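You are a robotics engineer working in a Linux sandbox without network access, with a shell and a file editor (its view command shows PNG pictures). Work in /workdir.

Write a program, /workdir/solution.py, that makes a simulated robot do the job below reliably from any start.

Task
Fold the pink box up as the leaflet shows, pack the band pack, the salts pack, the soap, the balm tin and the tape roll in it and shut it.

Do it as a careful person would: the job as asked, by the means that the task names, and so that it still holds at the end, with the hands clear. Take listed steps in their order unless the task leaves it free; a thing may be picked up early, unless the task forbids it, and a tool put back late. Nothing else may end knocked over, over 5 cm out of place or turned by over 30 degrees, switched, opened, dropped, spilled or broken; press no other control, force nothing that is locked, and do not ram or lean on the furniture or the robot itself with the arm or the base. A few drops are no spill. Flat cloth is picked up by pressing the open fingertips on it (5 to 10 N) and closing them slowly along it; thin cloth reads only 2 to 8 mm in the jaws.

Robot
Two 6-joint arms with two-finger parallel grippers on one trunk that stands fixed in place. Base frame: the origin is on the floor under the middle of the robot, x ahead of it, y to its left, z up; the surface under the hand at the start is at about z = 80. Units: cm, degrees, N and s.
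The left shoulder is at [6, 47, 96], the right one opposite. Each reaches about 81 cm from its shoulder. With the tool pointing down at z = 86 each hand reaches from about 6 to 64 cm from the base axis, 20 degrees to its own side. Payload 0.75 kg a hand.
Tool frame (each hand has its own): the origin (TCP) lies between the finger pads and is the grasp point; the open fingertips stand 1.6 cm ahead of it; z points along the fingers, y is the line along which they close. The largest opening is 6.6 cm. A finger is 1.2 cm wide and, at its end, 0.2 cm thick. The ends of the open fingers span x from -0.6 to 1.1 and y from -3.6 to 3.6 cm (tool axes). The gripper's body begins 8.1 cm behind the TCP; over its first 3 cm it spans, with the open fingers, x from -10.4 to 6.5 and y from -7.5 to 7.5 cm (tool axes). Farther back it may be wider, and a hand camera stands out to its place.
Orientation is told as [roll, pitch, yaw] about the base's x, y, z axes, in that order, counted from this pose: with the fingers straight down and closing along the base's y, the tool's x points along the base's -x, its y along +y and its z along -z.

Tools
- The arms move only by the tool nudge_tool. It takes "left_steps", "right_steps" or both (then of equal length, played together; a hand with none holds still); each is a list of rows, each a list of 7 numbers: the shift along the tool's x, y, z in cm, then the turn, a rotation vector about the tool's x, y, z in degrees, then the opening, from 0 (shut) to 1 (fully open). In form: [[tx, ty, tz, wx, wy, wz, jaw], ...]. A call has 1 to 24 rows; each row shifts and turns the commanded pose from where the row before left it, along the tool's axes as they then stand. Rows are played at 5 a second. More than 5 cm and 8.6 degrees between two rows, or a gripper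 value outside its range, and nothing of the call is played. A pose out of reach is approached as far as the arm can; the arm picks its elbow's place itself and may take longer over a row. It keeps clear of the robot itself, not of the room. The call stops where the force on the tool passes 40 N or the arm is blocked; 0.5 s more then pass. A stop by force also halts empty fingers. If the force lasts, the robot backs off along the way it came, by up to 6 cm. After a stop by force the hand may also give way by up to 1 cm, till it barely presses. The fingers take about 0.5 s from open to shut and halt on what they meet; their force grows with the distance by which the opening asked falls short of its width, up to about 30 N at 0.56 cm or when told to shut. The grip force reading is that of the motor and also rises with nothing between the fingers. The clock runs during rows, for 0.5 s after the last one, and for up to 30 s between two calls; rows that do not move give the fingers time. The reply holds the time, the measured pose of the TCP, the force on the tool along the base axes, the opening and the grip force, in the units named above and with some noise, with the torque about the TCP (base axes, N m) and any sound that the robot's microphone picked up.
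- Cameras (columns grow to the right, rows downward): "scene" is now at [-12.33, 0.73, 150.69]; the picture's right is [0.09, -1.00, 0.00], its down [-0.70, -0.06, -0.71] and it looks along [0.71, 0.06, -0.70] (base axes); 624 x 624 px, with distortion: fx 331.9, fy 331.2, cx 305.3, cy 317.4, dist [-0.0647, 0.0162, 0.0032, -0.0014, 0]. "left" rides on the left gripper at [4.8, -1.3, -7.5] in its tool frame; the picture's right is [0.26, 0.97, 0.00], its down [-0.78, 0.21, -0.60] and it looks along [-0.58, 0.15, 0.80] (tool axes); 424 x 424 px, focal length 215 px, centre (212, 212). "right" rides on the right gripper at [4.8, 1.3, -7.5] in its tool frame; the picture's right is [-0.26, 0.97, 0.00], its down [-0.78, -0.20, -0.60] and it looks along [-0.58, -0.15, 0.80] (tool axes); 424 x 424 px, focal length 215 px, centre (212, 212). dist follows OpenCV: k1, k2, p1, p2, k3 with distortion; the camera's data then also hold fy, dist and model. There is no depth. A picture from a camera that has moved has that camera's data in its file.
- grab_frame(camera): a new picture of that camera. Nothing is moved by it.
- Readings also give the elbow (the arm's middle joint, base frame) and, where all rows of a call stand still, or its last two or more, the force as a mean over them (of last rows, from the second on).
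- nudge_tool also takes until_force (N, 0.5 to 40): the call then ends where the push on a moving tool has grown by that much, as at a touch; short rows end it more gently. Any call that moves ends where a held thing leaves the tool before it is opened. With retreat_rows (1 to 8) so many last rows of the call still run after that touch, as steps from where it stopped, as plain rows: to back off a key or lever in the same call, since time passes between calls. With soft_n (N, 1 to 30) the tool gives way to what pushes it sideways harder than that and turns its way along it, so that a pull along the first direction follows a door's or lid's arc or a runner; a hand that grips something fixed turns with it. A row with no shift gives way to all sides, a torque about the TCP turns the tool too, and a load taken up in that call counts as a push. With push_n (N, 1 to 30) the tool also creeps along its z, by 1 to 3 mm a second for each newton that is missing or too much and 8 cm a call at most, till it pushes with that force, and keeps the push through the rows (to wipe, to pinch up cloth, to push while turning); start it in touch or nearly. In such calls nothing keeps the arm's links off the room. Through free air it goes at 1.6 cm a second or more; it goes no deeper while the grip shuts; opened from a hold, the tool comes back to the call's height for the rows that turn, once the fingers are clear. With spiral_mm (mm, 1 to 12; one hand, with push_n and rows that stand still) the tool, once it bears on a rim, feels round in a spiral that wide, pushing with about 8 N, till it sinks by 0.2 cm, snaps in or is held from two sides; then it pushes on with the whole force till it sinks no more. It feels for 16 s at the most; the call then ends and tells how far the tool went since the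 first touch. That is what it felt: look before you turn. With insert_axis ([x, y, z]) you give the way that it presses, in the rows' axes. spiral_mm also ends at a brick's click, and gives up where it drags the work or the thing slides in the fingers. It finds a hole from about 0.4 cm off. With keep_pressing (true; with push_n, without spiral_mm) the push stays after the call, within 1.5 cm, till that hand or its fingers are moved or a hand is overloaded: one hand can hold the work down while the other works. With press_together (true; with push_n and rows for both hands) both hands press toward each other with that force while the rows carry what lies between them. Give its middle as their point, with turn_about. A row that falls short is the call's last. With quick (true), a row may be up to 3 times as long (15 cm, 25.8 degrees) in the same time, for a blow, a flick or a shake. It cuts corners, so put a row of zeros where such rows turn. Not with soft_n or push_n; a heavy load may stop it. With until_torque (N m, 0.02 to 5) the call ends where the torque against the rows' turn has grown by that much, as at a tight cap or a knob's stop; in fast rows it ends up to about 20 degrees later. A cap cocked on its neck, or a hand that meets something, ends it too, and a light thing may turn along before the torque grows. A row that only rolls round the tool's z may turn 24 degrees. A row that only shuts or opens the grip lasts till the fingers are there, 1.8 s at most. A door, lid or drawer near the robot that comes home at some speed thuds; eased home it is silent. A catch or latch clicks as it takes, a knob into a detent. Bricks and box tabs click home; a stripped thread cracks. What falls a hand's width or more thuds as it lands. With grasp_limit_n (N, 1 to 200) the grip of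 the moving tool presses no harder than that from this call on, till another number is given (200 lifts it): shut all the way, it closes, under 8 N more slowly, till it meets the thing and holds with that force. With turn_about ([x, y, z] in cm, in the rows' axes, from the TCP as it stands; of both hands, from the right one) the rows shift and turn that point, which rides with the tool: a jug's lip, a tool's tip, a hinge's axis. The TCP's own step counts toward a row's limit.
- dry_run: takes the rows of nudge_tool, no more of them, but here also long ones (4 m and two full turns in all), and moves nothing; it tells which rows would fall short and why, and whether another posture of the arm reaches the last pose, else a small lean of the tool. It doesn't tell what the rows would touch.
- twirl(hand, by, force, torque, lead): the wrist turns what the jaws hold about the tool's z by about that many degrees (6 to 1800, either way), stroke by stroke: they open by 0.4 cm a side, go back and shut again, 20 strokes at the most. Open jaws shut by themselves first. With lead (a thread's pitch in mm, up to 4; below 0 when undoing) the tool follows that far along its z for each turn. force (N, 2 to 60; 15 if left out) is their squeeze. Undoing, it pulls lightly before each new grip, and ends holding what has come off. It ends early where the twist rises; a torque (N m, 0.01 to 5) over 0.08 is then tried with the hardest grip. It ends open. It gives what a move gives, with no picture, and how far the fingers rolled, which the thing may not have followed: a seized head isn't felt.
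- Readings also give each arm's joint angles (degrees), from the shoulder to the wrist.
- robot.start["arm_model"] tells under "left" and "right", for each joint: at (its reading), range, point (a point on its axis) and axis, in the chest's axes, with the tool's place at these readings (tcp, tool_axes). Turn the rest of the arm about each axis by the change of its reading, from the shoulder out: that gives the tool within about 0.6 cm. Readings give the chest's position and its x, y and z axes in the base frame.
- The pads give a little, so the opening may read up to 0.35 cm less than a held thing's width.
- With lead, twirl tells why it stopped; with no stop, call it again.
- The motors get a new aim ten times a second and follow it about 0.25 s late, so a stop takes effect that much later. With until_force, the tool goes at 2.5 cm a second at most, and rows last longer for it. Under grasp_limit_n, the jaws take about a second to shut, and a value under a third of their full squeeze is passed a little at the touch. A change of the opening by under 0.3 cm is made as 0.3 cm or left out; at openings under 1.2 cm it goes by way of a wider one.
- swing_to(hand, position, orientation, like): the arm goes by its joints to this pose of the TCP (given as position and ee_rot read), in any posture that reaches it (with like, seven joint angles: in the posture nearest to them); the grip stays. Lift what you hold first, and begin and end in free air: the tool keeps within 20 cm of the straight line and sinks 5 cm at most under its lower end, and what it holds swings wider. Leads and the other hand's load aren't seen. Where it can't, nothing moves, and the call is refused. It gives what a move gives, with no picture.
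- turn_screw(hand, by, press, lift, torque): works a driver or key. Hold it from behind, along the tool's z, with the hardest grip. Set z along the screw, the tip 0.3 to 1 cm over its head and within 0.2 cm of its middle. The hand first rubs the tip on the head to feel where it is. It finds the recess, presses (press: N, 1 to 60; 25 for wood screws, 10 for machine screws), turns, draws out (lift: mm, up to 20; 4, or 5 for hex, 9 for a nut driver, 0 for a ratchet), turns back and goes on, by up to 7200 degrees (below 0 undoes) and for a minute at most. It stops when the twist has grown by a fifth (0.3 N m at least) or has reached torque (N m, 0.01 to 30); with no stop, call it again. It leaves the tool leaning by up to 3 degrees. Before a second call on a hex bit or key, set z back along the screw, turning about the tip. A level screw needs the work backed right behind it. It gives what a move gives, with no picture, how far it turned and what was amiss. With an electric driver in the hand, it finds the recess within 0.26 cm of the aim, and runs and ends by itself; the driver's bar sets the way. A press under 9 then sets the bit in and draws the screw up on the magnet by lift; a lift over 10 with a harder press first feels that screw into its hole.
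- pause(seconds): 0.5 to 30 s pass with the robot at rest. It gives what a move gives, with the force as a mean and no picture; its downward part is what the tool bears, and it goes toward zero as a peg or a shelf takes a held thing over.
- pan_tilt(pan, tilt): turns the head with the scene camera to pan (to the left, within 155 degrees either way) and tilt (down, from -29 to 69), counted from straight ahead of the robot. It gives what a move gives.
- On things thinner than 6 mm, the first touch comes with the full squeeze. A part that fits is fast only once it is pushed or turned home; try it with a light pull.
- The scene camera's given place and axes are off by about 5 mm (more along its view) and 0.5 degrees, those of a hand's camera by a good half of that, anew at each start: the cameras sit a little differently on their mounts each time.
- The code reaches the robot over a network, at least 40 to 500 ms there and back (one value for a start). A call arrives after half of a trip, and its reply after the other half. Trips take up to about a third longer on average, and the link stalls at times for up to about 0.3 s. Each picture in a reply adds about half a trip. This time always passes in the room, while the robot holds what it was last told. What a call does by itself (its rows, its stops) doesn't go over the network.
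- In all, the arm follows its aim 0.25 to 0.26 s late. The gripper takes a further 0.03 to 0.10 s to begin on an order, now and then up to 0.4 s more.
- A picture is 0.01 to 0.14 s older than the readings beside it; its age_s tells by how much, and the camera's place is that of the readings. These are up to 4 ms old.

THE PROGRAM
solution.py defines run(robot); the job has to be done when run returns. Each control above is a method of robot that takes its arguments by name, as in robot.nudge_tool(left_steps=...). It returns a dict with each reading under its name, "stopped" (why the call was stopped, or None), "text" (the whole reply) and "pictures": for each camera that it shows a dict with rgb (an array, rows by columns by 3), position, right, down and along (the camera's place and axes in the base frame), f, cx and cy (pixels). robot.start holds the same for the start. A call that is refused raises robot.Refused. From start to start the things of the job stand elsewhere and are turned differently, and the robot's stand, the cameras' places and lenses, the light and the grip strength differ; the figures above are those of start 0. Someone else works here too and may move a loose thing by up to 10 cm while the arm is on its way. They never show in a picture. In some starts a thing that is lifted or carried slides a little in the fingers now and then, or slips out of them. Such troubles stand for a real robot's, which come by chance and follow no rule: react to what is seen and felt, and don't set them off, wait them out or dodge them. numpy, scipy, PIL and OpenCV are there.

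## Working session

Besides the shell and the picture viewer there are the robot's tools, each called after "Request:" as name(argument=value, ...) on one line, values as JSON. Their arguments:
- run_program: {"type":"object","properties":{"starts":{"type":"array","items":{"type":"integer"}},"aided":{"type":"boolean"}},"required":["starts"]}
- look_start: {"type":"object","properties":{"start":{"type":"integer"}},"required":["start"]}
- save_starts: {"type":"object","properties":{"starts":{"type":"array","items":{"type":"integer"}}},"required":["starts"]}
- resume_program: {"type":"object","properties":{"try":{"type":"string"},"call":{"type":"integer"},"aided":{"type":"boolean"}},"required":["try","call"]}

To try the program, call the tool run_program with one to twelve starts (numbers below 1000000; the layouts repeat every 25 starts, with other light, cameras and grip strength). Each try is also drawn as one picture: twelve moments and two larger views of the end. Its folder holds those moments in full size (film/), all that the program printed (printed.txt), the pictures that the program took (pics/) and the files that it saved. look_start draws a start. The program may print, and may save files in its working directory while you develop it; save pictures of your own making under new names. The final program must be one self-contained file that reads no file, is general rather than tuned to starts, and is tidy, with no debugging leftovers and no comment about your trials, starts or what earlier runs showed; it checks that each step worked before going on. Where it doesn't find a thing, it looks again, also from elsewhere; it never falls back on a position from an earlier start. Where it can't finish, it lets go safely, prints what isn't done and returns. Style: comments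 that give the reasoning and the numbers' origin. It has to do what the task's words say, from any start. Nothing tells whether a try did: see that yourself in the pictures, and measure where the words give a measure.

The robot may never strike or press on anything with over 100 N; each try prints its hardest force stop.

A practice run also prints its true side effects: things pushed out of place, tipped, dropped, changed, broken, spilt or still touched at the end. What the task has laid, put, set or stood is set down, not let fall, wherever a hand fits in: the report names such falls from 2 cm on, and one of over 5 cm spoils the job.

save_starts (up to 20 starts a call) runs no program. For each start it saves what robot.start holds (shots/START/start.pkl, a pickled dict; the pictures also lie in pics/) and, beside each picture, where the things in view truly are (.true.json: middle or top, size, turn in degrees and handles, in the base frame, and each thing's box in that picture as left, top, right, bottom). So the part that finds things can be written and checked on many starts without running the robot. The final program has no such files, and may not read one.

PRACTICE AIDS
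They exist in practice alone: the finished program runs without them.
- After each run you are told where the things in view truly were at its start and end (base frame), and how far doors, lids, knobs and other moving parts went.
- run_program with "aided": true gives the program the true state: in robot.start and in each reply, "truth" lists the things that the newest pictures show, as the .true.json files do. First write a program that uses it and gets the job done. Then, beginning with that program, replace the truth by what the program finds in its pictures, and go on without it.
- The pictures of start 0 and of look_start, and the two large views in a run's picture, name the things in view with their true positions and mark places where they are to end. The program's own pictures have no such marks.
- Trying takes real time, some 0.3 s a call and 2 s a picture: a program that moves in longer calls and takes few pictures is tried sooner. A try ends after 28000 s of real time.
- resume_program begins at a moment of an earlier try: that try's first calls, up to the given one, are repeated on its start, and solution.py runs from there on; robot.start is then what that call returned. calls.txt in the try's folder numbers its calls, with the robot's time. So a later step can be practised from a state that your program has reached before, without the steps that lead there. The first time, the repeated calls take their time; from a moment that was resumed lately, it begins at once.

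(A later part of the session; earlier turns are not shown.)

```bash
cd /workdir && cat src/57_lid.py src/58_main.py src/60_run.py src/40_moves.py
```

```text
    # ------------------------------------------------------------ shutting

    def chock(self, y, z):
        """The right hand's open fingertips, as a stop before the front wall."""
        for lean in (40, 44, 48, 52):
            # The gripper's body sinks as the hand leans.
            pose = Pose(self.box.at(LID_GRASP, FRONT_Y, 2.8 + 0.12 * (lean - 40)),
                        self.box.R @ turn(Z, 90) @ turn(Y, -lean) @ DOWN, OPEN)
            if self.right.ease([pose]) > 2:
                break
        return pose.but(self.box.R @ vec(0, y, z))

    def look_at_lid(self, hinges, behind=12):
        high = LidPoses.corner(self.box.angle["back"], self.box.angle["lid"])[1] + 13
        self.left.travel(LidPoses(self.box).section.pose(behind, max(15, high), 0, OPEN), CLEAR)
        self.look(self.left, hinges)
        return self.box.angle["back"], self.box.angle["lid"]

    def raise_back(self):
        """Swing the lid up by its flap, along the arc that bends the back wall's crease.

        A fresh crease is stiff till it yields, and soft from then on, so the one that yields
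        first takes the whole bend. An arc 2 mm too tight would buckle the lid's crease, while
        one too wide just lifts the box's back a little, and the goods' weight bends the right one.
        """
        arm, at, flap = self.left, LidPoses(self.box), self.box.angle["flap"]
        back, lid = self.box.angle["back"], self.box.angle["lid"]
        arm.travel(at.holding(back, lid, flap, 4.0, 6.5), CLEAR)
        arm.move(at.holding(back, lid, flap, 4.0), speed=6)
        arm.settle(0.3, 2)
        arm.move(at.holding(back, lid, flap), rest=3, grasp_limit_n=12)
        self.trace("flap held")
        arc = [(6, 6), (12, 10)] + [(b, 10) for b in range(20, 71, 10)]
        path = [at.holding(b, l, flap).but(self.box.R @ vec(0, 1 - b / 70, np.interp(b, (0, 20, 70), (0, 1.1, 0.6))))
                for b, l in [(back, lid)] + arc if b >= back]
        if arm.move(*path, speed=5):
            arm.wait(8)
            self.trace("back up")
            arm.move(*[at.holding(b, l, flap).but(0.4 * Z) for b, l in ((58, 6), (48, 3), (40, 0))], speed=8)
        arm.grip(4.0)
        arm.move(arm.goal.but(-5 * arm.goal.R[:, 2]))
        self.box.angle.update(back=28, lid=0)

    def push_over(self):
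        """Push the back wall up and the lid down, tuck the flap in and press the lid home."""
        arm, at = self.left, LidPoses(self.box)
        back, lid = self.box.angle["back"], self.box.angle["lid"]

        def behind(b, l, **place):
            return at.pushing(b, l, max(-70, b + l - 160), **place)

        way = [behind(back, lid, inset=-5, off=2.5), behind(back, lid, inset=2.1, off=1.2)]
        arm.travel(way[0], TABLE + 20)
        arm.move(way[1], speed=8)
        arm.settle(0.3, 2)
        # The back wall goes first: its crease is the softer, and the push has more leverage on it.
        # The flap's edge swings out between the jaws, and passes only if the push is near its crease.
        for b, l, inset in ((40, 10, 2.0), (60, 12, 2.0), (76, 16, 2.1), (82, 30, 2.6), (86, 42, 3.2)):
            if b + l > back + lid:
                done = arm.move(behind(b, l, inset=inset), speed=7)
                self.trace("over %d" % (b + l))
                if not done or np.linalg.norm(arm.pose().tip - arm.goal.tip) > 1.5:
                    arm.move(*way[::-1], speed=7)
                    raise Trouble("the lid jams on its way")
                way.append(arm.goal)
        self.right.move(self.chock(-4, 1.2))
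        self.right.travel(PARKED, TABLE + 6)
        # To pass the front wall the flap must be bent in by 98 degrees. That is done while the
        # lid is steep, with both fingertips sliding toward the crease, so that the light box
        # is pushed down and not away. Beyond 100 degrees the pinch holds by friction alone.
        high = max(0.0, arm.pose().tip[2] - arm.goal.tip[2])
        done = arm.move(*[at.tucking(*step) for step in (
            (38, self.box.angle["flap"] - 8, 3.3, 3.1), (39, 75, 3.2, 3.0), (41, 90, 3.05, 2.8),
            (44, 105, 2.9, 2.55), (48, 118, 2.75, 2.4), (58, 118, 2.75, 2.4), (68, 118, 2.75, 2.4),
            (77, 114, 2.75, 2.4))], speed=3, rest=2)
        self.trace("tucked")
        # A flap or wing that has landed on a wall keeps the hand from getting down.
        if not done or arm.pose().tip[2] > arm.goal.tip[2] + high + 0.8:
            arm.move(at.pushing(90, 70, 10, 5.5, 2.75), *way[::-1], speed=6)
            raise Trouble("the flap does not go in")
        arm.move(at.pushing(90, 82, 12, 4.0, 2.75), at.pushing(90, 88, -8, 5.5, 2.75), speed=2)
        self.trace("down")
        self.press_lid(10)
        arm.move(arm.goal.but(14 * Z))

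    def press_lid(self, seconds):
        """Held for a while, the creases lose some of the spring that the flap's friction has to bear."""
        arm = self.left
        home = LidPoses(self.box).pushing(90, 90, -10, 5.5, 2.75)
        arm.move(home, speed=2)
        arm.move(home.but(press=4), rest=3)
        arm.wait(seconds)
        self.trace("pressed")
        arm.move(home.but(1.5 * Z), home.but(5 * Z, gap=OPEN), speed=3)

    def close_lid(self):
        right = self.right
        anywhere = {"back": (0, 75), "lid": (-15, 66), "flap": (10, 110)}
        self.look_at_lid(anywhere if self.box.angle["back"] > 10 else {"flap": (10, 110)})
        right.travel(self.chock(-5, 6.2), TABLE + 9)
        self.look(right)
        right.move(self.chock(-1.8, 0))
        right.settle(0.2, 2)
        right.move(self.chock(-0.3, 0), speed=3)
        back, lid = self.look_at_lid({})
        if back < 18:
            self.raise_back()
            back, lid = self.look_at_lid({"back": (0, 50), "lid": (-6, 50)})
        if back < 12:
            raise Trouble("the back wall does not stay up")
        self.push_over()
        # The rim of the open box looks much like a shut lid, but the goods give it away.
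        views = self.view(), self.view(self.left)
        if any(good.find(view, within=5) for good in self.goods for view in views):
            raise Trouble("the lid has sprung open again")
        self.box.angle.update(back=90, lid=90, flap=88)

    def shut(self):
        if self.box.angle["back"] < 82:
            self.close_lid()
        for least in (176.5, 172):
            if sum(self.look_at_lid({"lid": (60, 95)}, -2)) > least:
                return
            self.left.travel(LidPoses(self.box).pushing(90, self.box.angle["lid"], -10, 5.5, 2.75, 2.0), CLEAR)
            self.press_lid(28)
        raise Trouble("the lid does not stay down")

    # ------------------------------------------------------------ the whole job

    def let_go(self):
        """Set down what the hands carry, open them and draw them clear."""
        for arm in (self.right, self.left):
            try:
                if any(good.handled and good.p is None and self.holds(arm, good) for good in self.goods):
                    arm.move(arm.goal.but(Z * (TABLE + 1.2 - arm.goal.tip[2])), speed=5, until_force=20)
                if arm.goal.tip[2] < TABLE + 22:
                    slack = arm.goal.but(0.5 * Z, gap=min(OPEN, arm.width + 1.5), press=0.0, squeeze=0.0)
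                    arm.move(slack, speed=3, rest=2)
                    arm.move(slack.but(-7 * slack.R[:, 2]), speed=6)
                arm.grip(OPEN)
                if arm is self.right:
                    arm.travel(PARKED, TABLE + 14)
            except (Trouble, self.robot.Refused) as trouble:
                print("Letting go: %s." % trouble)

    def bring(self, x, y):
        """Set the box square at a place, unless it is there. That also rights its near side."""
        for attempt in range(2):
            off = max(abs(self.box.p[0] - x) / 1.2, abs(self.box.p[1] - y) / 1.5, abs(self.box.yaw) / 4)
            if off > 1 or attempt == 0 and self.box.angle["side-"] < 84 and not self.locked:
                self.place(x, y, 0)

    def first_side(self, x, y):
        """The near side goes first, as it makes a handle to move the blank by."""
        tilts = range(-3, 58, 10)
        section = self.across("side-", *self.grasp_for("side-", tilts))
        # The strokes shove the blank some 3 cm away from the robot.
        if self.left.ease([section.pinning(4.5, t, 6, 0) for t in tilts]) < 0 or self.box.p[0] < x - 3:
            self.drag(x, y, self.box.yaw)
        self.fold("side-", 86, 150, 10)

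    def steps(self, x, y):
        """The job in the leaflet's order: what is to be done, where the box has to be, and how.

        Far panels are in reach only with the box at x = 39.5. Near ones have to lie on the
        bench, which is sure to reach as near as the blank did. The box is kept to the left
        while its front wall lies flat by the tray, and then comes within the right arm's reach.
        """
        far, near, left, right = 39.5, np.clip(x, 39.5, 44.5), max(22, y + 1.5), max(22, y - 9.5)
        return [
            ("fold up the near side", None, lambda: self.first_side(near, left)),
            ("fold up the far side", (far, left), lambda: self.fold("side+", 86, 150, 10)),
            ("fold in the far ears", (far, left), lambda: [self.fold_ear(e + " ear+", 62) for e in ("front", "back")]),
            ("fold in the near ears", (near, left), lambda: [self.fold_ear(e + " ear-", 62) for e in ("front", "back")]),
            ("crease the front wall's top", (far, left), lambda: self.fold("inner", 68, 160)),
            ("fold up the front wall", (far, left), lambda: (self.fold("front", 38, 88), self.straighten("side+"))),
            ("roll the front wall over", (far, right), self.roll_front),
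            ("square the far back ear", (far, right), lambda: self.fold_ear("back ear+", 86)),
            ("fold up the far wing", (far, right), lambda: self.fold("wing+", 93, 172, 8)),
            ("fold up the flap", (far, right), lambda: self.fold("flap", 58, 125, 3)),
            ("square the near back ear", (46.5, right), lambda: self.fold_ear("back ear-", 86)),
            ("fold up the near wing", (46.5, right), lambda: self.fold("wing-", 93, 172, 8)),
            ("pack the goods", (far + 0.5, right), self.pack_all),
            ("shut the lid", None, self.shut)]

    def persist(self, what, place, action):
        """Do a step, and begin it anew if it goes wrong."""
        for _ in range(7):
            try:
                if place:
                    self.bring(*place)
                action()
                return True
            except (Trouble, self.robot.Refused) as trouble:
                print("Trying to %s: %s." % (what, trouble))
                self.let_go()
        return False


def run(robot):
    job = Job(robot)
    undone = ["fold, pack and shut the box"]
    try:
        job.find_box()
        steps = job.steps(*job.box.p[:2])
        undone = [what for what, _, _ in steps]
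        for step in steps:
            if not job.persist(*step):
                break
            undone.pop(0)
    except (Trouble, robot.Refused) as trouble:
        print("Giving up: %s." % trouble)
    print("Not done: %s." % "; ".join(undone) if undone else "The box is folded, packed and shut.")
# ---------------------------------------------------------------- ways to fold a crease

LID_GRASP = -3.0     # both hands work the lid at this x, which the right one can still reach


def sin(degrees):
    return math.sin(math.radians(degrees))


def cos(degrees):
    return math.cos(math.radians(degrees))


def heading(degrees):
    return vec(cos(degrees), sin(degrees))


def bearing(v):
    return math.degrees(math.atan2(v[1], v[0]))


def ramp(a, b, rows):
    """From one pose to another in so many rows."""
    return [a.toward(b, (i + 1) / rows) for i in range(rows)]


class Section:
    """Hand poses in an upright plane: u runs from the origin along out, v up from the bench.

    The fingers close in that plane. side (+1 or -1) says on which side of it the hand's
    camera is, and lean tips the hand out of it, about the line between the fingertips.
    """

    def __init__(self, origin, out, side=1, lean=0.0):
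        self.origin, self.out = vec(*origin[:2], TABLE), unit(out * vec(1, 1, 0))
        self.axis = np.cross(self.out, Z)
        x = side * self.axis
        self.R = turn(self.out, lean) @ np.array([x, np.cross(-Z, x), -Z]).T

    def pose(self, u, v, tilt, gap, press=0.0, squeeze=0.0):
        """The inner fingertip is at (u, v); a positive tilt lifts the outer one."""
        T = turn(self.axis, tilt)
        tip = self.origin + u * self.out + v * Z + gap / 2 * (T @ self.out)
        return Pose(tip, T @ self.R, gap, press, squeeze)

    def pinning(self, inset, tilt, gap, press, squeeze=0.0):
        """The inner fingertip bears on the card at inset from the crease."""
        return self.pose(-inset, tip_height(tilt), tilt, gap, press, squeeze)


def tip_height(tilt):
    """Of a fingertip's inner corner on the card: tips are 0.2 cm thick, and touch 0.1 cm early."""
    return CARD + 0.1 + 0.2 * sin(max(tilt, 0))


def stroke_path(length, inset, start, end, tilt, steepest, sliding=False):
    """Fold angle, tilt and opening of the hand, step by step, from start to end.

    The inner fingertip holds the card down and the outer finger has the panel's edge.
    While the panel is within 45 degrees of the closing line, the pad's friction (about
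    0.85) locks the edge on the finger, and only tilting the hand carries it up. After
    that the edge slides, and closing the jaws does the rest. Past the steepest tilt
    the gripper's body would near the bench, so a flat panel takes several strokes.
    """
    def edge(angle):
        return vec(inset, CARD / 2 - tip_height(tilt)) + length * heading(angle)

    depth = edge(start) @ heading(tilt + 90)        # of the edge, up the finger
    steps = []
    for angle in np.append(np.arange(start, end - 3, 7.0), end):
        e = edge(angle)
        if not sliding:
            tilt = bearing(e) - math.degrees(math.asin(depth / np.linalg.norm(e)))
            sliding = angle - tilt > 45
            if tilt > steepest:
                break
        if sliding:
            # The edge stays a centimetre up the finger: a push low on the panel would shove the box.
            tilt = max(tilt, min(bearing(e) - 14, angle - 46, 45.0))
        if angle - tilt <= 90:
            gap = e @ heading(tilt) + CARD / 2 * sin(angle - tilt)
        elif e @ heading(tilt) > 0.1:
            # The fingertip has taken over from the finger's face and pushes on the panel.
            gap = (e @ heading(angle - 90) + CARD / 2) / sin(angle - tilt)
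        else:
            break                                   # the edge has met the inner finger
        steps.append((angle, tilt, gap, sliding))
    return steps


def spring_back(angle):
    """Where a crease comes to rest after being bent so far; it keeps more if held."""
    return max(0.0, 0.55 * (angle - 13))


def front_profile(wall, inner, reach):
    """Points of the front wall's outer face in its section: (u, v) of the wall's top, of
    the inner wall's top, and of the inner wall at reach from its top.

    wall and inner are the directions of the two walls; the strip between them halves the turn.
    """
    top = vec(0, CARD / 2) + WALL * heading(wall)
    strip = (wall + inner) / 2
    knee = top + (TOP_Y - INNER_Y) * heading(strip)
    return [point + CARD / 2 * heading(normal - 90) for point, normal in (
        (top, wall), (knee, strip), (knee + reach * heading(inner), inner))]


class LidPoses:
    """Hand poses at the lid, given the angles of the back wall, the lid and the tuck flap."""

    def __init__(self, box):
        self.section = Section(box.at(LID_GRASP, BACK_Y), box.R @ Y, -1)

    @staticmethod
    def corner(back, lid):
        """The crease between the lid and its flap."""
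        return vec(0, CARD / 2) + WALL * heading(back) + (FLAP_Y - LID_Y) * heading(back + lid)

    def holding(self, back, lid, flap, gap=0.0, up=2.0):
        """The jaws have the flap by its faces, with their tips so far from its crease."""
        tilt = back + lid + flap - 90
        inner = self.corner(back, lid) + up * heading(tilt + 90) - gap / 2 * heading(tilt)
        return self.section.pose(*inner, tilt, gap)

    def pushing(self, back, lid, tilt, gap=OPEN, inset=3.35, off=0.0, press=0.0):
        """The outer fingertip is on the lid's outer face, at inset from the flap's crease."""
        outer = (self.corner(back, lid) - inset * heading(back + lid)
                 + (CARD / 2 + off) * heading(back + lid - 90))
        return self.section.pose(*(outer - gap * heading(tilt)), tilt, gap, press)

    def tucking(self, lid, flap, on_lid, on_flap):
        """The fingertips pinch the lid and the flap, each so far from the crease between them."""
        chord = (-on_lid * heading(90 + lid) + CARD / 2 * heading(lid)
                 - on_flap * heading(90 + lid + flap) - CARD / 2 * heading(lid + flap))
        return self.pushing(90, lid, bearing(chord), np.linalg.norm(chord), on_lid)
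```

```bash
cd /workdir && cat src/00_head.py src/20_model.py src/45_look.py src/dbg.py src/dev_job.py src/x20.py src/x23.py
```

```text
import math
import re

import cv2
import numpy as np
from scipy.spatial.transform import Rotation

TABLE = 80.0            # height of the bench top, cm
OPEN = 6.6              # largest opening of the jaws, cm
TIP = np.array([0.3, 0.0, 1.6])         # midway between the fingertips, in tool axes
DOWN = np.diag([-1.0, 1.0, -1.0])       # tool axes at orientation [0, 0, 0]
X, Y, Z = np.eye(3)


class Trouble(Exception):
    """A step did not work and cannot be put right."""


# ---------------------------------------------------------------- geometry

def rot(v):
    """Rotation matrix of a rotation vector in radians."""
    a = math.sqrt(v[0] * v[0] + v[1] * v[1] + v[2] * v[2])
    if a < 1e-12:
        return np.eye(3)
    x, y, z = v[0] / a, v[1] / a, v[2] / a
    c, s = math.cos(a), math.sin(a)
    k = 1 - c
    return np.array([[c + x * x * k, x * y * k - z * s, x * z * k + y * s],
                     [x * y * k + z * s, c + y * y * k, y * z * k - x * s],
                     [x * z * k - y * s, y * z * k + x * s, c + z * z * k]])


def turn(axis, degrees):
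    return rot(unit(axis) * math.radians(degrees))


def rotvec(R):
    return Rotation.from_matrix(R).as_rotvec()


def unit(v):
    v = np.asarray(v, float)
    return v / np.linalg.norm(v)


def orthonormal(R):
    u, _, vt = np.linalg.svd(R)
    return u @ vt


def wrap(degrees, period=360.0):
    return (degrees + period / 2) % period - period / 2


def vec(*values):
    return np.array(values, float)


# ---------------------------------------------------------------- the blank

# The blank in its own frame, in cm, measured on pictures of it: the origin is under the
# middle of the floor, y points to the lid and x along the front wall. Panels that come
# in pairs end in "-" or "+" after the sign of their x.
CARD = 0.3
HALF_X, FRONT_Y, BACK_Y = 11.15, -8.17, 8.15        # the creases round the floor
WALL = 4.9
EAR_Y, TOP_Y, INNER_Y, INNER_END = 7.83, -13.07, -13.73, -18.5
LID_Y, LID_X, FLAP_Y, FLAP_END, WING_END = 13.06, 10.78, 28.35, 32.4, 14.9


class Panel:
    """A stiff panel. Its outline starts with the two ends of its crease."""

    def __init__(self, parent, outline, joined=(), marks=()):
        self.parent, self.outline = parent, np.array(outline, float)
        a, b = self.outline[:2]
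        along = unit(b - a)
        out = vec(-along[1], along[0])
        if out @ (self.outline.mean(0) - a) < 0:
            out = -out
        self.pivot = vec(*(a + b) / 2, CARD / 2)
        self.out = vec(*out, 0)
        self.axis = np.cross(self.out, Z)       # a positive angle lifts the panel
        self.length = ((self.outline - a) @ out).max()
        self.hull = cv2.convexHull(self.outline.astype(np.float32))[:, 0].astype(float)
        # Cut edges, each as two ends and the direction away from the card.
        self.cuts = []
        for i, a in enumerate(self.outline):
            b = self.outline[(i + 1) % len(self.outline)]
            n = unit(vec(b[1] - a[1], a[0] - b[0]))
            if n @ (a - self.outline.mean(0)) < 0:
                n = -n
            if i > 0 and i not in joined:
                self.cuts.append((a, b, n))
        self.cuts += [tuple(np.array(v, float) for v in mark) for mark in marks]


def make_panels():
    def across(x0, y0, x1, y1):
        return [(-x0, y0), (x0, y0), (x1, y1), (-x1, y1)]

    slots = [mark for s in (-1, 1) for mark in (
        ((4.25 * s, -7.37), (7.85 * s, -7.37), (0, -1)),
        ((4.25 * s, -7.82), (7.85 * s, -7.82), (0, 1)))]
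    panels = {
        "floor": Panel(None, across(HALF_X, FRONT_Y, HALF_X, BACK_Y), range(4), slots),
        "front": Panel("floor", across(11.28, FRONT_Y, 11.28, TOP_Y), [2]),
        "top": Panel("front", across(10.8, TOP_Y, 10.78, INNER_Y), [2]),
        "inner": Panel("top", across(10.78, INNER_Y, 10.55, INNER_END), [2], [
            ((x0, y), (x1, y), (0, -1)) for x0, x1, y in (
                (-10.5, -7.9, INNER_END), (-7.5, -4.6, -18.8), (-4.2, 4.2, INNER_END),
                (4.6, 7.5, -18.8), (7.9, 10.5, INNER_END))]),
        "back": Panel("floor", across(11.25, BACK_Y, 11.25, LID_Y), [2]),
        "lid": Panel("back", across(LID_X, LID_Y, LID_X, FLAP_Y), range(4)),
        "flap": Panel("lid", across(10.35, FLAP_Y, 9.2, FLAP_END))}
    for s, tag in ((-1, "-"), (1, "+")):
        def mirrored(*points):
            return [(s * x, y) for x, y in points]
        panels["side" + tag] = Panel("floor", mirrored(
            (HALF_X, -EAR_Y), (HALF_X, EAR_Y), (16.07, EAR_Y), (16.07, -EAR_Y)), [1, 3])
        panels["front ear" + tag] = Panel("side" + tag, mirrored(
            (11.42, -EAR_Y), (15.95, -EAR_Y), (15.9, -11.9), (14.9, -13.85), (11.42, -13.85)))
        panels["back ear" + tag] = Panel("side" + tag, mirrored(
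            (11.5, EAR_Y), (15.95, EAR_Y), (15.9, 11.5), (14.95, 13.4), (11.5, 13.4)))
        panels["wing" + tag] = Panel("lid", mirrored(
            (LID_X, 13.55), (LID_X, 27.6), (WING_END, 26.1), (WING_END, 18.3), (13.9, 16.0),
            (12.6, 14.45)))
    return panels


PANELS = make_panels()
HINGES = [name for name in PANELS if name != "floor"]


class Box:
    """Where the blank lies and how far each crease is folded (degrees)."""

    def __init__(self, x, y, yaw):
        self.p, self.R = vec(x, y, TABLE), turn(Z, yaw)
        self.angle = dict.fromkeys(HINGES, 0.0)

    def copy(self, **angles):
        other = Box(0, 0, 0)
        other.p, other.R, other.angle = self.p.copy(), self.R.copy(), dict(self.angle, **angles)
        return other

    def moved(self, x, y, yaw):
        other = Box(x, y, yaw)
        other.angle = dict(self.angle)
        return other

    @property
    def yaw(self):
        return math.degrees(math.atan2(self.R[1, 0], self.R[0, 0]))

    def at(self, x, y, z=0.0):
        return self.p + self.R @ vec(x, y, z)

    def frames(self):
        """For each panel the turn and shift that take its flat points to the base frame."""
        frames = {"floor": (self.R, self.p)}
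        for name in HINGES:
            panel = PANELS[name]
            R, t = frames[panel.parent]
            fold = turn(panel.axis, self.angle[name])
            frames[name] = (R @ fold, R @ (panel.pivot - fold @ panel.pivot) + t)
        return frames


def survey(scene, close, box, hinges):
    """Bring the model up to date from a scene picture and a hand's.

    hinges gives the creases that may have gone far, each with its least and greatest angle.
    """
    def scan_all(views, step):
        for i, (hinge, (low, high)) in enumerate(hinges.items()):
            angles = [np.clip(new.angle[hinge], low, high), *np.arange(low, high + 1, step)]
            if hinge == "back" and "lid" in hinges:
                # Little shows of the back wall: it is told by where it brings the lid.
                pairs = [new.copy(back=b, lid=l) for b in angles[::2] for l in np.arange(*hinges["lid"], 3.0)]
                only = moved_by(["back"]) & ~moved_by(["flap"])
                new.angle = max(pairs, key=lambda pair: likeness(views, pair, only)).angle
                continue
            new.angle[hinge] = scan(views, new, hinge, angles, list(hinges)[i + 1:])

    still = ~moved_by(hinges)
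    spread, scene.spread = scene.spread, scene.spread / 100
    new = fit([scene], box, slide=2, spin=4, reach=(10, 6, 3, 2, 2), only=still)
    if new.quality < 0.7:
        other = fit([scene], find_blank(scene, box, box.yaw + np.arange(-45, 46, 3)), slide=2, spin=4,
                    reach=(5, 3, 2, 2), only=still)
        new = max(new, other, key=lambda b: b.quality)
    scene.spread, views = spread, [scene, close]
    new = fit(views, new, reach=(20, 12, 7, 4), only=still)
    for _ in range(2):
        scan_all(views, 2.5)
        loose = {h: 5.0 if h in hinges else 1.5 for h in HINGES if h in hinges or abs(new.angle[h]) > 5}
        new = fit(views, new, loose, reach=(9, 5, 3, 2.5))
    return new


import pickle, time
np.set_printoptions(precision=2, suppress=True, linewidth=220)
def draw(view, box, k=1.5, text=''):
    im = cv2.resize(view.rgb[..., ::-1].copy(), None, fx=k, fy=k, interpolation=cv2.INTER_CUBIC)
    if box is not None:
        e = Edges(view, box)
        if len(e.uv):
            v, known = e.response(np.array([-1., 0, 1]))
            for uv, c, val, kn in zip(e.uv, e.crease, v.max(1), known[:, 1]):
                col = (128, 128, 128) if not kn else (0, 0, 255) if val < .3 else (255, 100, 0) if c else (0, 200, 0)
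                cv2.circle(im, tuple(int(round(x * 8)) for x in (uv + .5) * k - .5), 12, col, -1, cv2.LINE_AA, 3)
    for i, t in enumerate(text.split('\n')):
        cv2.putText(im, t, (3, 14 + 15 * i), 0, .45, (0, 0, 0), 3); cv2.putText(im, t, (3, 14 + 15 * i), 0, .45, (0, 255, 255), 1)
    return im
TRUE = {'left side': 'side-', 'right side': 'side+', 'left front ear': 'front ear-', 'right front ear': 'front ear+', 'left back ear': 'back ear-', 'right back ear': 'back ear+',
        'front wall': 'front', 'wall top': 'top', 'inner wall': 'inner', 'back wall': 'back', 'lid': 'lid', 'lid flap': 'flap', 'left lid wing': 'wing-', 'right lid wing': 'wing+'}
def true_angles(reply):
    return {TRUE[d['name'][9:]]: d['now'] for d in reply.get('truth', []) if d['name'][9:] in TRUE and d['name'].startswith('pink box')}
def true_box(reply):
    for d in reply.get('truth', []):
        if d['name'] == 'pink box': return d['centre'], d['yaw'], d['tilt']
def brief(a, least=1.5): return ' '.join('%s=%.0f' % (k.replace(' ear', 'E'), v) for k, v in a.items() if abs(v) >= least)
class Counted:
    def __init__(s, robot, n=0): s._r = robot; s.n = n; s.start = robot.start; s.Refused = robot.Refused; s.last = robot.start
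    def __getattr__(s, k):
        f = getattr(s._r, k)
        def g(**kw):
            r = f(**kw); s.n += 1; s.last = r
            if r.get('stopped'): print('   STOP', s.n, r['stopped'][:110])
            for l in r['text'].split('\n'):
                if re.search('click|thud|sound|heard|crack|microphone', l) and not l.startswith('truth'): print('   SOUND', s.n, l[:150])
            if 'out of reach' in r['text']: print('   REACH', s.n)
            return r
        return g
def packpic(p): return dict(p, rgb=cv2.imencode('.png', p['rgb'])[1])
import sys
KEEP = ('adrift', 'sights', 'stand', 'clicks', 'command', 'q_command', 'learnt', 'twist', 'offset', 'mount', 'q', 'finger_scores')
class Dev(Job):
    def __init__(s, robot):
        super().__init__(Counted(robot)); s.ims = []; s.log = []; s.moves = []; s.verbose = False
        for a in (s.left, s.right):
            def mv(*p, _a=a, _m=a.move, **k):
                q0, was = _a.q, _a.adrift
                r = _m(*p, **k)
                s.moves.append(dict(arm=_a.name, n=s.robot.n, by=sys._getframe(1).f_code.co_name, qc=_a.q_command, q=_a.q, q0=q0, want=_a.solve(_a.goal, _a.q)[0], learnt=_a.learnt.copy(), band=_a.band(_a.q), press=_a.goal.press, k=k, ok=r, adrift=was or _a.adrift, err=_a.pose().tip - _a.goal.tip, F=_a.reply[_a.name + '_force']))
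                if s.verbose: s.trace('mv%d P%.0f lead%s' % (s.robot.n, _a.goal.press, np.degrees(_a.q_command - _a.q).round(1)), _a)
                return r
            a.move = mv
            def fc(_a=a, _f=a.find_command):
                _f(); print('   sync', _a.name[0])
            a.find_command = fc
    def save(s, label):
        st = dict(n=s.robot.n, extra={k: getattr(s, k) for k in ('home', 'head', 'locked', 'handover') if hasattr(s, k)}, goods=[(g.p, g.yaw) for g in getattr(s, 'goods', [])], box=(s.box.p, s.box.R, s.box.angle), arms=[(dict({k: getattr(a, k) for k in KEEP}, body_at=a.body.at), vars(a.goal), a.reply['text'] and {k: v for k, v in a.reply.items() if k != 'pictures'}) for a in (s.left, s.right)])
        pickle.dump(st, open('state_%s.pkl' % label, 'wb')); print('== saved', label, 'call', s.robot.n, 't', s.left.reply['time_s'])
    def load(s):
        import glob
        def far(f):
            try:
                r = max((a[2] for a in pickle.load(open(f, 'rb'))['arms']), key=lambda r: r['time_s'])
                return abs(r['time_s'] - s.robot.start['time_s']) / 20 + sum(np.abs(np.subtract(r[k], s.robot.start[k])).sum() for k in ('left_position', 'right_position'))
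            except Exception: return 1e9
        f = min(glob.glob('/workdir/runs/*/state_*.pkl'), key=far); st = pickle.load(open(f, 'rb')); print('loaded', f, far(f))
        vars(s).update(st.get('extra', {})); s.robot.n = st['n']; s.box = Box(0, 0, 0); s.box.p, s.box.R, s.box.angle = st['box']
        for a, (d, g, reply) in zip((s.left, s.right), st['arms']):
            a.take(reply); vars(a).update(d); a.goal = Pose(**g); a.body.at = d.get('body_at', a.body.at)
        label = f.split('state_')[1][:-4]
        if label == 'packed':
            s.goods = make_goods()
            for g in s.goods: g.p = s.box.at(*g.slot, CARD)
        return label
    def view(s, arm=None):
        v = super().view(arm); r = s.robot.last
        v.raw = r['pictures'][arm.name if arm else 'scene']; v.tr = true_angles(r); v.tb = true_box(r)
        v.cal = (arm.pose().R @ arm.read_R.T, v.pivot - arm.read_p, arm.mount) if arm else s.head
        if arm and s.handover is not None: s.ims.append(draw(v, None, 1.0, str(s.robot.n)))
        return v
    def looked(s, arm, scene, close, box, hinges, good):
        tr, tb = dict(scene.tr, **close.tr), scene.tb or close.tb
        s.log.append(dict(n=s.robot.n, pic=packpic(close.raw), scene=packpic(scene.raw), known=tr, reply={k: x for k, x in arm.reply.items() if k != 'pictures'}, arm=arm.name, cal=close.cal, head=scene.cal, spreads=(scene.spread, close.spread), p=s.box.p, R=s.box.R, before=dict(s.box.angle), tb=tb, hinges=hinges))
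        print('look' if good else 'BADLOOK', s.robot.n, arm.name[0], 's%d/%d h%d/%d' % (scene.found, scene.shown, close.found, close.shown), 'box', box.p[:2].round(1), '%.1f' % box.yaw, '(%s)' % (tb and (box.p[:2] - tb[0][:2]).round(1)),
              ' '.join('%s=%.0f' % (h, box.angle[h]) for h in list(hinges)[::-1 if len(hinges) > 1 and 'back ear' not in list(hinges)[-1] or len(hinges) == 2 else 1]), '| ERR' * bool(tr), brief({h: box.angle[h] - a for h, a in tr.items()}, 6))
        s.ims.append(draw(close, box, 1.0, str(s.robot.n)))
    def snap(s, cam='scene'):
        r = s.robot.grab_frame(camera=cam); pic = r['pictures'][cam]; im = pic['rgb'][..., ::-1].copy()
        if cam == 'scene':
            u = np.clip(View(pic).project(s.box.at(0, 4, 3)).astype(int), 106, 624 - 106)
            im = cv2.resize(im[u[1] - 106:u[1] + 106, u[0] - 106:u[0] + 106], None, fx=2, fy=2, interpolation=cv2.INTER_CUBIC)
        s.ims.append(im); print('snap', true_box(r), brief(true_angles(r)))
    def trace(s, text, arm=None):
        arm = arm or s.left; r = arm.reply; p, g = arm.pose(), arm.goal
        print('  ', text, 'err', (s.box.R.T @ (p.tip - g.tip)).round(1), 'w%.1f/%.1f' % (arm.width, g.gap), 'gf', r[arm.name + '_finger_force'], 'F', np.round(r[arm.name + '_force']).astype(int), (true_box(r) or [[0]])[0][:2], brief({k: v for k, v in true_angles(r).items() if abs(v - s.box.angle[k]) > 2}, 0))
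        if text.startswith(('over', 'tucked', 'wall up', '240')) and (r['stopped'] or np.linalg.norm(p.tip - g.tip) > 1.3): s.snap(); s.snap('left'); s.snap('right'); cv2.imwrite('jam_%d.png' % s.robot.n, np.hstack(s.ims[-3:]))
        if text == '240' and arm.width > g.gap + 0.25: s.snap(); s.snap('left'); s.snap('right'); cv2.imwrite('jam_%d.png' % s.robot.n, np.hstack(s.ims[-3:]))
    def end(s, n=4):
        ims = s.ims[-12:]
        while len(ims) % n: ims.append(ims[0] * 0)
        if ims: cv2.imwrite('sheet.png', np.vstack([np.hstack(ims[i:i + n]) for i in range(0, len(ims), n)]))
        pickle.dump(s.log, open('log.pkl', 'wb')); pickle.dump(s.moves, open('moves.pkl', 'wb'))
        print(' ' * 2500)
def run(robot):
    J = Dev(robot)
    try: script(J)
    except Exception:
        import traceback; print(traceback.format_exc()[-900:])
    finally: J.end()
STEPS = ['side-', 'side+', 'ears+', 'ears-', 'inner', 'front', 'roll', 'be+', 'wing+', 'flap', 'be-', 'wing-', 'packed', 'shut']
def script(J):
    first = 0
    if J.robot.start['time_s'] > 1: first = STEPS.index(J.load()) + 1
    else:
        J.find_box(); J.home = J.box.p[:2].copy()
    for label, step in list(zip(STEPS, J.steps(*J.home)))[first:STEPS.index(TO) + 1]:
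        if not J.persist(*step):
            print('FAILED', label); J.snap(); return
        J.save(label)
    J.snap(); print('DONE')
def script(J):
    st = pickle.load(open('/workdir/runs/082_start102/state_front.pkl', 'rb'))
    J.box = Box(39.6, 22.4, 0.3); J.box.angle = dict(st['box'][2]); J.head = st['extra']['head']
    L = J.left; d = st['arms'][0][0]
    for k in ('sights', 'stand', 'twist', 'offset', 'mount'): setattr(L, k, d[k])
    L.body.at = d['body_at']
    M = [m for m in pickle.load(open('/workdir/runs/082_start102/moves.pkl', 'rb')) if m['n'] <= 379]
    for a in (L, J.right):
        m = [m for m in M if m['arm'] == a.name][-1]
        a.q_command, a.learnt, a.adrift = m['qc'], m['learnt'], False; a.command = a.chain.forward(a.q_command)[:2]
        a.goal = a.pose(m['want']).but(press=m['press'], gap=3.0 if a is L else 2.8)
    print(J.likeliest_front([dict(front=a, top=194 - a, inner=0) for a in range(70, 95, 2)]), J.box.p)
    J.box.p += OFF
    J.roll_inner(); print('clicks', L.clicks)
```

```bash
cd /workdir && cat src/10_arm.py
```

```text
# ---------------------------------------------------------------- the arms

HAND = 21.7                     # cm from the wrist to the fingertips
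MOVING = [0, 1, 3, 4, 5, 6]     # the third of the seven listed joints is rigid
STIFFNESS = 100 * vec(140, 280, 240, 30, 50, 20)     # N cm a radian, from pressing on the bench


class Chain:
    """Kinematics of one arm, from robot.start["arm_model"]."""

    def __init__(self, model, chest):
        self.at = np.radians(np.array(model["at"])[MOVING])
        self.range = np.radians(np.array(model["range"])[MOVING])
        self.point = np.array(model["point"])[MOVING] + chest
        self.axis = np.array([unit(model["axis"][j]) for j in MOVING])
        self.tcp = np.array(model["tcp"]) + chest
        self.R = orthonormal(np.array(model["tool_axes"]).T)
        self.shoulder, elbow, wrist = self.point[[1, 2, 4]]
        self.length = np.linalg.norm(elbow - self.shoulder) + np.linalg.norm(wrist - elbow)
        self.wrist = (wrist - self.tcp) @ self.R        # in tool axes

    def forward(self, q):
        """TCP, tool axes, joint axes and joint places at the joint angles q."""
        R, t = np.eye(3), np.zeros(3)
        axes, points = [], []
        for a, p, d in zip(self.axis, self.point, q - self.at):
            axes.append(R @ a)
            points.append(R @ p + t)
            step = rot(a * d)
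            R, t = R @ step, R @ (p - step @ p) + t
        return R @ self.tcp + t, R @ self.R, np.array(axes), np.array(points)

    def inverse(self, p, R, q):
        """Joint angles near q for a pose, and by how much they miss it (cm)."""
        q = q.copy()
        for _ in range(40):
            p1, R1, axes, points = self.forward(q)
            # A turn counts with the 20 cm from the wrist to the TCP.
            miss = np.r_[p - p1, 20 * rotvec(R @ R1.T)]
            if np.abs(miss).max() < 2e-3:
                break
            J = np.vstack([np.cross(axes, p1 - points).T, 20 * axes.T])
            d = np.linalg.solve(J.T @ J + 0.3 * np.eye(6), J.T @ miss)
            q = np.clip(q + d * min(1, 0.4 / (np.abs(d).max() + 1e-12)), *self.range.T)
        return q, float(np.linalg.norm(miss))


class Pose:
    """The place of the point midway between the fingertips, the tool's axes, the opening (cm).

    press (N) is the push down on the bench; squeeze (cm) is how far the opening that is
    asked for falls short of the true one.
    """

    def __init__(self, tip, R, gap, press=0.0, squeeze=0.0):
        self.tip, self.R, self.gap = np.array(tip, float), R, gap
        self.press, self.squeeze = press, squeeze

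    def but(self, shift=0.0, **changes):
        other = Pose(**dict(vars(self), **changes))
        other.tip += shift
        return other

    def toward(self, other, f):
        blend = {k: (1 - f) * v + f * getattr(other, k) for k, v in vars(self).items()}
        return Pose(**dict(blend, R=rot(f * rotvec(other.R @ self.R.T)) @ self.R))


class Arm:
    """One arm, driven in true coordinates.

    Two things stand between a command and the fingertips. Each joint trails its
    command by a dead band, which is learnt from the readings and added ahead of time.
    And each joint's reading is off by a steady angle, which the hand camera measures.
    """

    def __init__(self, robot, name):
        self.robot, self.name, self.other = robot, name, None
        start = robot.start
        # The arm as the robot reckons it, and as it truly is.
        self.chain, self.body = (Chain(start["arm_model"][name], np.array(start["chest position"])) for _ in "12")
        self.clicks = 0
        self.take(start)
        self.command = self.chain.forward(self.q)[:2]
        self.q_command = self.q.copy()
        self.learnt = np.zeros((2, 6))
        self.adrift = True              # the robot's own command is not known exactly
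        self.sights, self.stand = [], np.zeros(3)
        self.twist, self.offset = np.eye(3), np.zeros(3)    # the last sight, beyond what the joints explain
        self.mount = np.zeros(3)        # the camera's true place less its given one, tool axes
        self.finger_scores = {-1: 0.0, 1: 0.0}
        self.goal = self.pose()

    def take(self, reply):
        self.reply = reply
        self.clicks += " ".join(re.findall(r"heard: (.*)", reply["text"])).count("click")
        self.read_p = np.array(reply[self.name + "_position"], float)
        self.read_R = Rotation.from_euler(
            "xyz", reply[self.name + "_ee_rot"], degrees=True).as_matrix() @ DOWN
        self.width = reply[self.name + "_grip_width"]
        rough = np.radians(np.array(reply[self.name + "_joint angles"])[MOVING])
        self.q = self.chain.inverse(self.read_p, self.read_R, rough)[0]

    def pose(self, q=None):
        """Where the hand truly is, or would be at the readings q."""
        p, R = self.body.forward(self.q if q is None else q)[:2]
        return Pose(p + self.offset + self.twist @ R @ TIP, self.twist @ R, self.width)

    def sight(self, p, R):
        """Take in where the TCP has been seen, and fit the joints' errors to all sights so far.

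        A sight is good to about 0.3 cm and 0.4 degrees. Sights err alike, so that many
        count as ten. The last three unknowns are a shift of the whole arm.
        """
        p1, R1, axes, points = self.body.forward(self.q)
        J = np.block([[np.cross(axes, p1 - points).T, np.eye(3)], [axes.T, np.zeros((3, 3))]])
        miss = np.r_[p - p1, rotvec(R @ R1.T)] + J[:, :6] @ (self.chain.at - self.body.at)
        self.sights.append(np.c_[J, miss] / np.repeat([0.3, math.radians(0.4)], 3)[:, None])
        rows = np.vstack(self.sights) * min(1, 10 / len(self.sights)) ** 0.5
        usual = np.r_[np.radians([0.8, 0.3, 0.4, 2.5, 1.3, 3.0]), 0.5, 0.5, 0.5]
        errors = np.linalg.solve(rows[:, :9].T @ rows[:, :9] + np.diag(usual ** -2), rows[:, :9].T @ rows[:, 9])
        self.body.at, self.stand = self.chain.at - errors[:6], errors[6:]
        p1, R1 = self.body.forward(self.q)[:2]
        self.twist, self.offset = R @ R1.T, p - p1

    def solve(self, pose, q):
        return self.body.inverse(pose.tip - pose.R @ TIP - self.offset, self.twist.T @ pose.R, q)

    def load(self, pose, q):
        """Lead of the command over each joint that makes the pose's push."""
        tcp, R, axes, points = self.chain.forward(q)
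        return -pose.press * np.cross(axes, tcp + R @ TIP - points)[:, 2] / STIFFNESS

    def band(self, q):
        """Lead of the command over each joint as it moves down (row 0) or up (row 1).

        Measured in slow steps. The shoulder's friction grows with the arm's reach.
        """
        wrist = self.chain.forward(q)[3][4]
        reach = np.linalg.norm((wrist - self.chain.shoulder)[:2])
        lift = max(0.5, 1.15 + 0.06 * (reach - 38))
        return self.learnt + np.radians([[-0.2, -lift, -0.55, -0.25, -0.3, -0.3],
                                         [0.25, 1.15, 0.45, 0.35, 0.35, 0.3]])

    def plan(self, poses, speed):
        """Rows that lead through the poses; a row takes 0.2 s and speed is in cm/s."""
        path, last = [], self.goal
        for pose in poses:
            # A turn moves the wrist, 20 cm behind the tips, about 0.35 cm a degree.
            angle = math.degrees(np.linalg.norm(rotvec(pose.R @ last.R.T)))
            way = np.linalg.norm(pose.tip - last.tip)
            n = max(1, math.ceil(max(way, 0.2 * angle) / (0.2 * speed) - 0.01),
                    math.ceil(angle / 6.5), math.ceil(way / 3))
            path += [last.toward(pose, (i + 1) / n) for i in range(n)]
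            last = pose
        rows, states = [], []
        # An arm that presses is bent out of the pose, and must not try to get back to it.
        q = self.solve(self.goal, self.q)[0] if self.goal.press else self.q
        p0, R0 = self.command
        lead = self.q_command - q - self.load(self.goal, q)
        rising, turned = self.goal.press > 0 > lead[1], q[1]
        for pose in path:
            q1, miss = self.solve(self.in_reach(pose, 0.15), q)
            if miss > 0.5:
                raise Trouble("a pose is out of the %s arm's reach" % self.name)
            band = self.band(q1)
            moves = np.abs(q1 - q) > math.radians(0.05)
            lead = np.where(moves, np.where(q1 > q, band[1], band[0]), np.clip(lead, *band))
            if not -math.radians(0.25) < q1[1] - turned < math.radians(0.05):
                rising, turned = q1[1] < turned, q1[1]
            if pose.press > 0:
                # A shoulder at rest would swallow the push, and a rising one, given its
                # whole lead, would lift the fingertip off: both err toward pressing harder.
                lead[1] = band[0, 1] * max(0.25, 1 - pose.press / 13) if rising else band[1, 1]
            q_command = q1 + lead + self.load(pose, q1)
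            q = np.where(moves, q1, q)
            p1, R1 = self.chain.forward(q_command)[:2]
            spin = rotvec(R0.T @ R1)
            n = max(math.ceil(np.linalg.norm(p1 - p0) / 4.9),
                    math.ceil(math.degrees(np.linalg.norm(spin)) / 8.5), 1)
            for i in range(n):
                Ri = R0 @ rot(spin * i / n)
                rows.append([float(v) for v in (*(Ri.T @ (p1 - p0) / n), *np.degrees(spin / n),
                                                min(1.0, max(0.0, (pose.gap - pose.squeeze) / OPEN)))])
                states.append((q_command, pose))
            p0, R0 = p1, R1
        return rows, states

    def posture(self, pose):
        """Joint angles for a pose, with the elbow up and the wrist bent down."""
        q = np.radians([30.0, 25, 95, 0, 55, 30])
        wrist = pose.tip - HAND * pose.R[:, 2]
        pointing = rotvec(Rotation.align_vectors(pose.R[:, 2], -Z)[0].as_matrix())
        for f in (0.0, 0.35, 0.7, 1.0):
            R = rot(f * pointing) @ DOWN
            q = self.solve(Pose(wrist + HAND * R[:, 2], R, 0), q)[0]
        _, R, axes, _ = self.body.forward(q)
        q[5] = math.radians(wrap(math.degrees(q[5] + rotvec(self.twist.T @ pose.R @ R.T) @ axes[5])))
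        return self.solve(pose, q)

    def ease(self, poses, elbow=22):
        """Degrees left to the nearest awkward posture along a path; below 0 it is no good.

        Awkward are a joint's stop, an elbow near straight (it then reads 11) and a wrist
        near straight, where the forearm and the hand would have to spin against each other.
        """
        q, miss = self.posture(poses[0])
        least = math.inf
        for pose in poses:
            q, miss = self.solve(pose, q)
            if miss > 0.1:
                return -90 - miss
            a, (low, high) = np.degrees(q), np.degrees(self.chain.range.T)
            least = min(least, (a - low).min() - 6, (high - a).min() - 6, a[2] - elbow, abs(a[4]) - 14)
        return least

    def in_reach(self, pose, margin):
        """The pose, drawn toward the shoulder by up to 4 cm if the arm is too short for it."""
        wrist = (pose.tip - pose.R @ TIP - self.offset + self.twist.T @ pose.R @ self.chain.wrist
                 - self.chain.shoulder)
        out = np.linalg.norm(wrist[:2])
        short = out - math.sqrt((self.chain.length - margin) ** 2 - wrist[2] ** 2)
        return pose.but(-np.clip(short, 0, 4) / out * wrist * vec(1, 1, 0))

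    def travel(self, pose, over, speed=22.0, carrying=False):
        """Go to a pose through free air, with the fingertips at the height over or higher."""
        start = self.goal.but(press=0.0, squeeze=0.0)
        up, down = (self.in_reach(p.but(Z * (over - p.tip[2])), 0.6) if over > p.tip[2] + 0.2 else p
                    for p in (start, pose))
        path = [] if up is start else [up]
        # Friction acts alike both ways: a lead that does not must be an error of the command.
        self.adrift |= np.abs(self.learnt.mean(0)).max() > math.radians(0.65)
        self.learnt = 0.8 * self.learnt         # part of what was learnt holds in one posture only
        if self.adrift and self.move(up, speed=speed, carrying=carrying):
            self.find_command()
            path = []
        q0, (q1, miss) = self.solve(up, self.q)[0], self.posture(down)
        if miss > 0.1:
            raise Trouble("a pose is out of the %s arm's reach" % self.name)
        # The joints are blended, so that the hand rolls the way its stops allow.
        n = 1 + int(np.abs(q1 - q0).max() / math.radians(20))
        for f in np.arange(1, n) / n:
            path.append(self.in_reach(up.toward(down, f).but(R=self.pose(q0 + f * (q1 - q0)).R), 0.6))
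        path += [down] if down is pose else [down, pose]
        if not self.move(*path, speed=speed, carrying=carrying):
            raise Trouble("the %s arm was stopped on its way" % self.name)

    def find_command(self):
        """After a stop, the robot's command lies somewhere within the dead bands.

        Each joint is turned to and fro, which lifts the hand by about 2 cm. What it
        trails by both ways, beyond its band, is the error of the command as reckoned here.
        """
        goal, errors = self.goal, []
        there = vec(1.2, -3.5, 2.2, 1.6, 1.8, 1.6)
        lifted = self.pose(self.solve(goal, self.q)[0] + np.radians(there))
        self.adrift, self.learnt = False, self.learnt - self.learnt.mean(0)
        for pose, way in ((goal.but(tip=lifted.tip, R=lifted.R), there), (goal, -there)):
            if not self.move(pose, speed=8):
                return
            band = self.band(self.q)
            errors.append(self.q_command - self.q - np.where(way > 0, band[1], band[0]))
        self.q_command = self.q_command - np.mean(errors, axis=0)
        self.command = self.chain.forward(self.q_command)[:2]

    def move(self, *poses, speed=12.0, rest=0, carrying=False, **options):
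        """Go through the poses; rest adds so many rows that stand still.

        Returns whether it got through. The robot also stops when a grip goes slack,
        which matters only while it is carrying something.
        """
        rows, states = self.plan(poses, speed)
        rows += [[0.0] * 6 + rows[-1][6:]] * rest
        states += states[-1:] * rest
        for i in range(0, len(rows), 24):
            self.take(self.robot.nudge_tool(**{self.name + "_steps": rows[i:i + 24]}, **options))
            self.q_command, self.goal = states[min(i + 24, len(rows)) - 1]
            self.command = self.chain.forward(self.q_command)[:2]
            stopped = self.reply["stopped"]
            if stopped or "out of reach" in self.reply["text"]:
                self.halt(self.reply)
                if stopped:
                    # A stop halts both arms, so the other one has to take up its push again.
                    holding = self.other.goal
                    self.other.halt(self.reply)
                    if holding.press:
                        self.other.move(*ramp(self.other.goal, holding, 2))
                slack = re.search(r"row (\d+).*left the tool", stopped or "")
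                if carrying or not slack:
                    return False
                left_over = [pose for _, pose in states[i + int(slack.group(1)) - 1:]]
                return self.move(*left_over, speed=speed, **options)
        return True

    def halt(self, reply):
        """The robot has dropped its command and holds where it is."""
        self.take(reply)
        self.q_command, self.adrift = self.q.copy(), True
        self.command = self.chain.forward(self.q)[:2]
        self.goal = self.pose().but(gap=self.goal.gap)

    def settle(self, within=0.08, tries=4, free=True):
        """Close in on the goal, and learn the dead bands on the way.

        A hand that may not be free would take a touch for friction, so it learns nothing for good.
        """
        known = self.learnt.copy()
        for _ in range(tries):
            now = self.pose()
            angle = np.linalg.norm(rotvec(self.goal.R @ now.R.T))
            if np.linalg.norm(now.tip - self.goal.tip) + 3 * angle < within + 0.02:
                break
            before = self.q
            wanted = self.solve(self.goal, before)[0] - before
            self.move(self.goal)
            band, lead = self.band(self.q), self.q_command - self.q
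            for j in np.flatnonzero(np.abs(wanted) > math.radians(0.05)):
                side = int(wanted[j] > 0)
                self.learnt[side, j] += 0.7 * np.clip(lead[j] - band[side, j], -0.01, 0.01)
        if not free:
            self.learnt = known

    def wait(self, seconds):
        self.take(self.robot.pause(seconds=seconds))

    def grip(self, gap, **options):
        return self.move(self.goal.but(gap=gap), **options)
```

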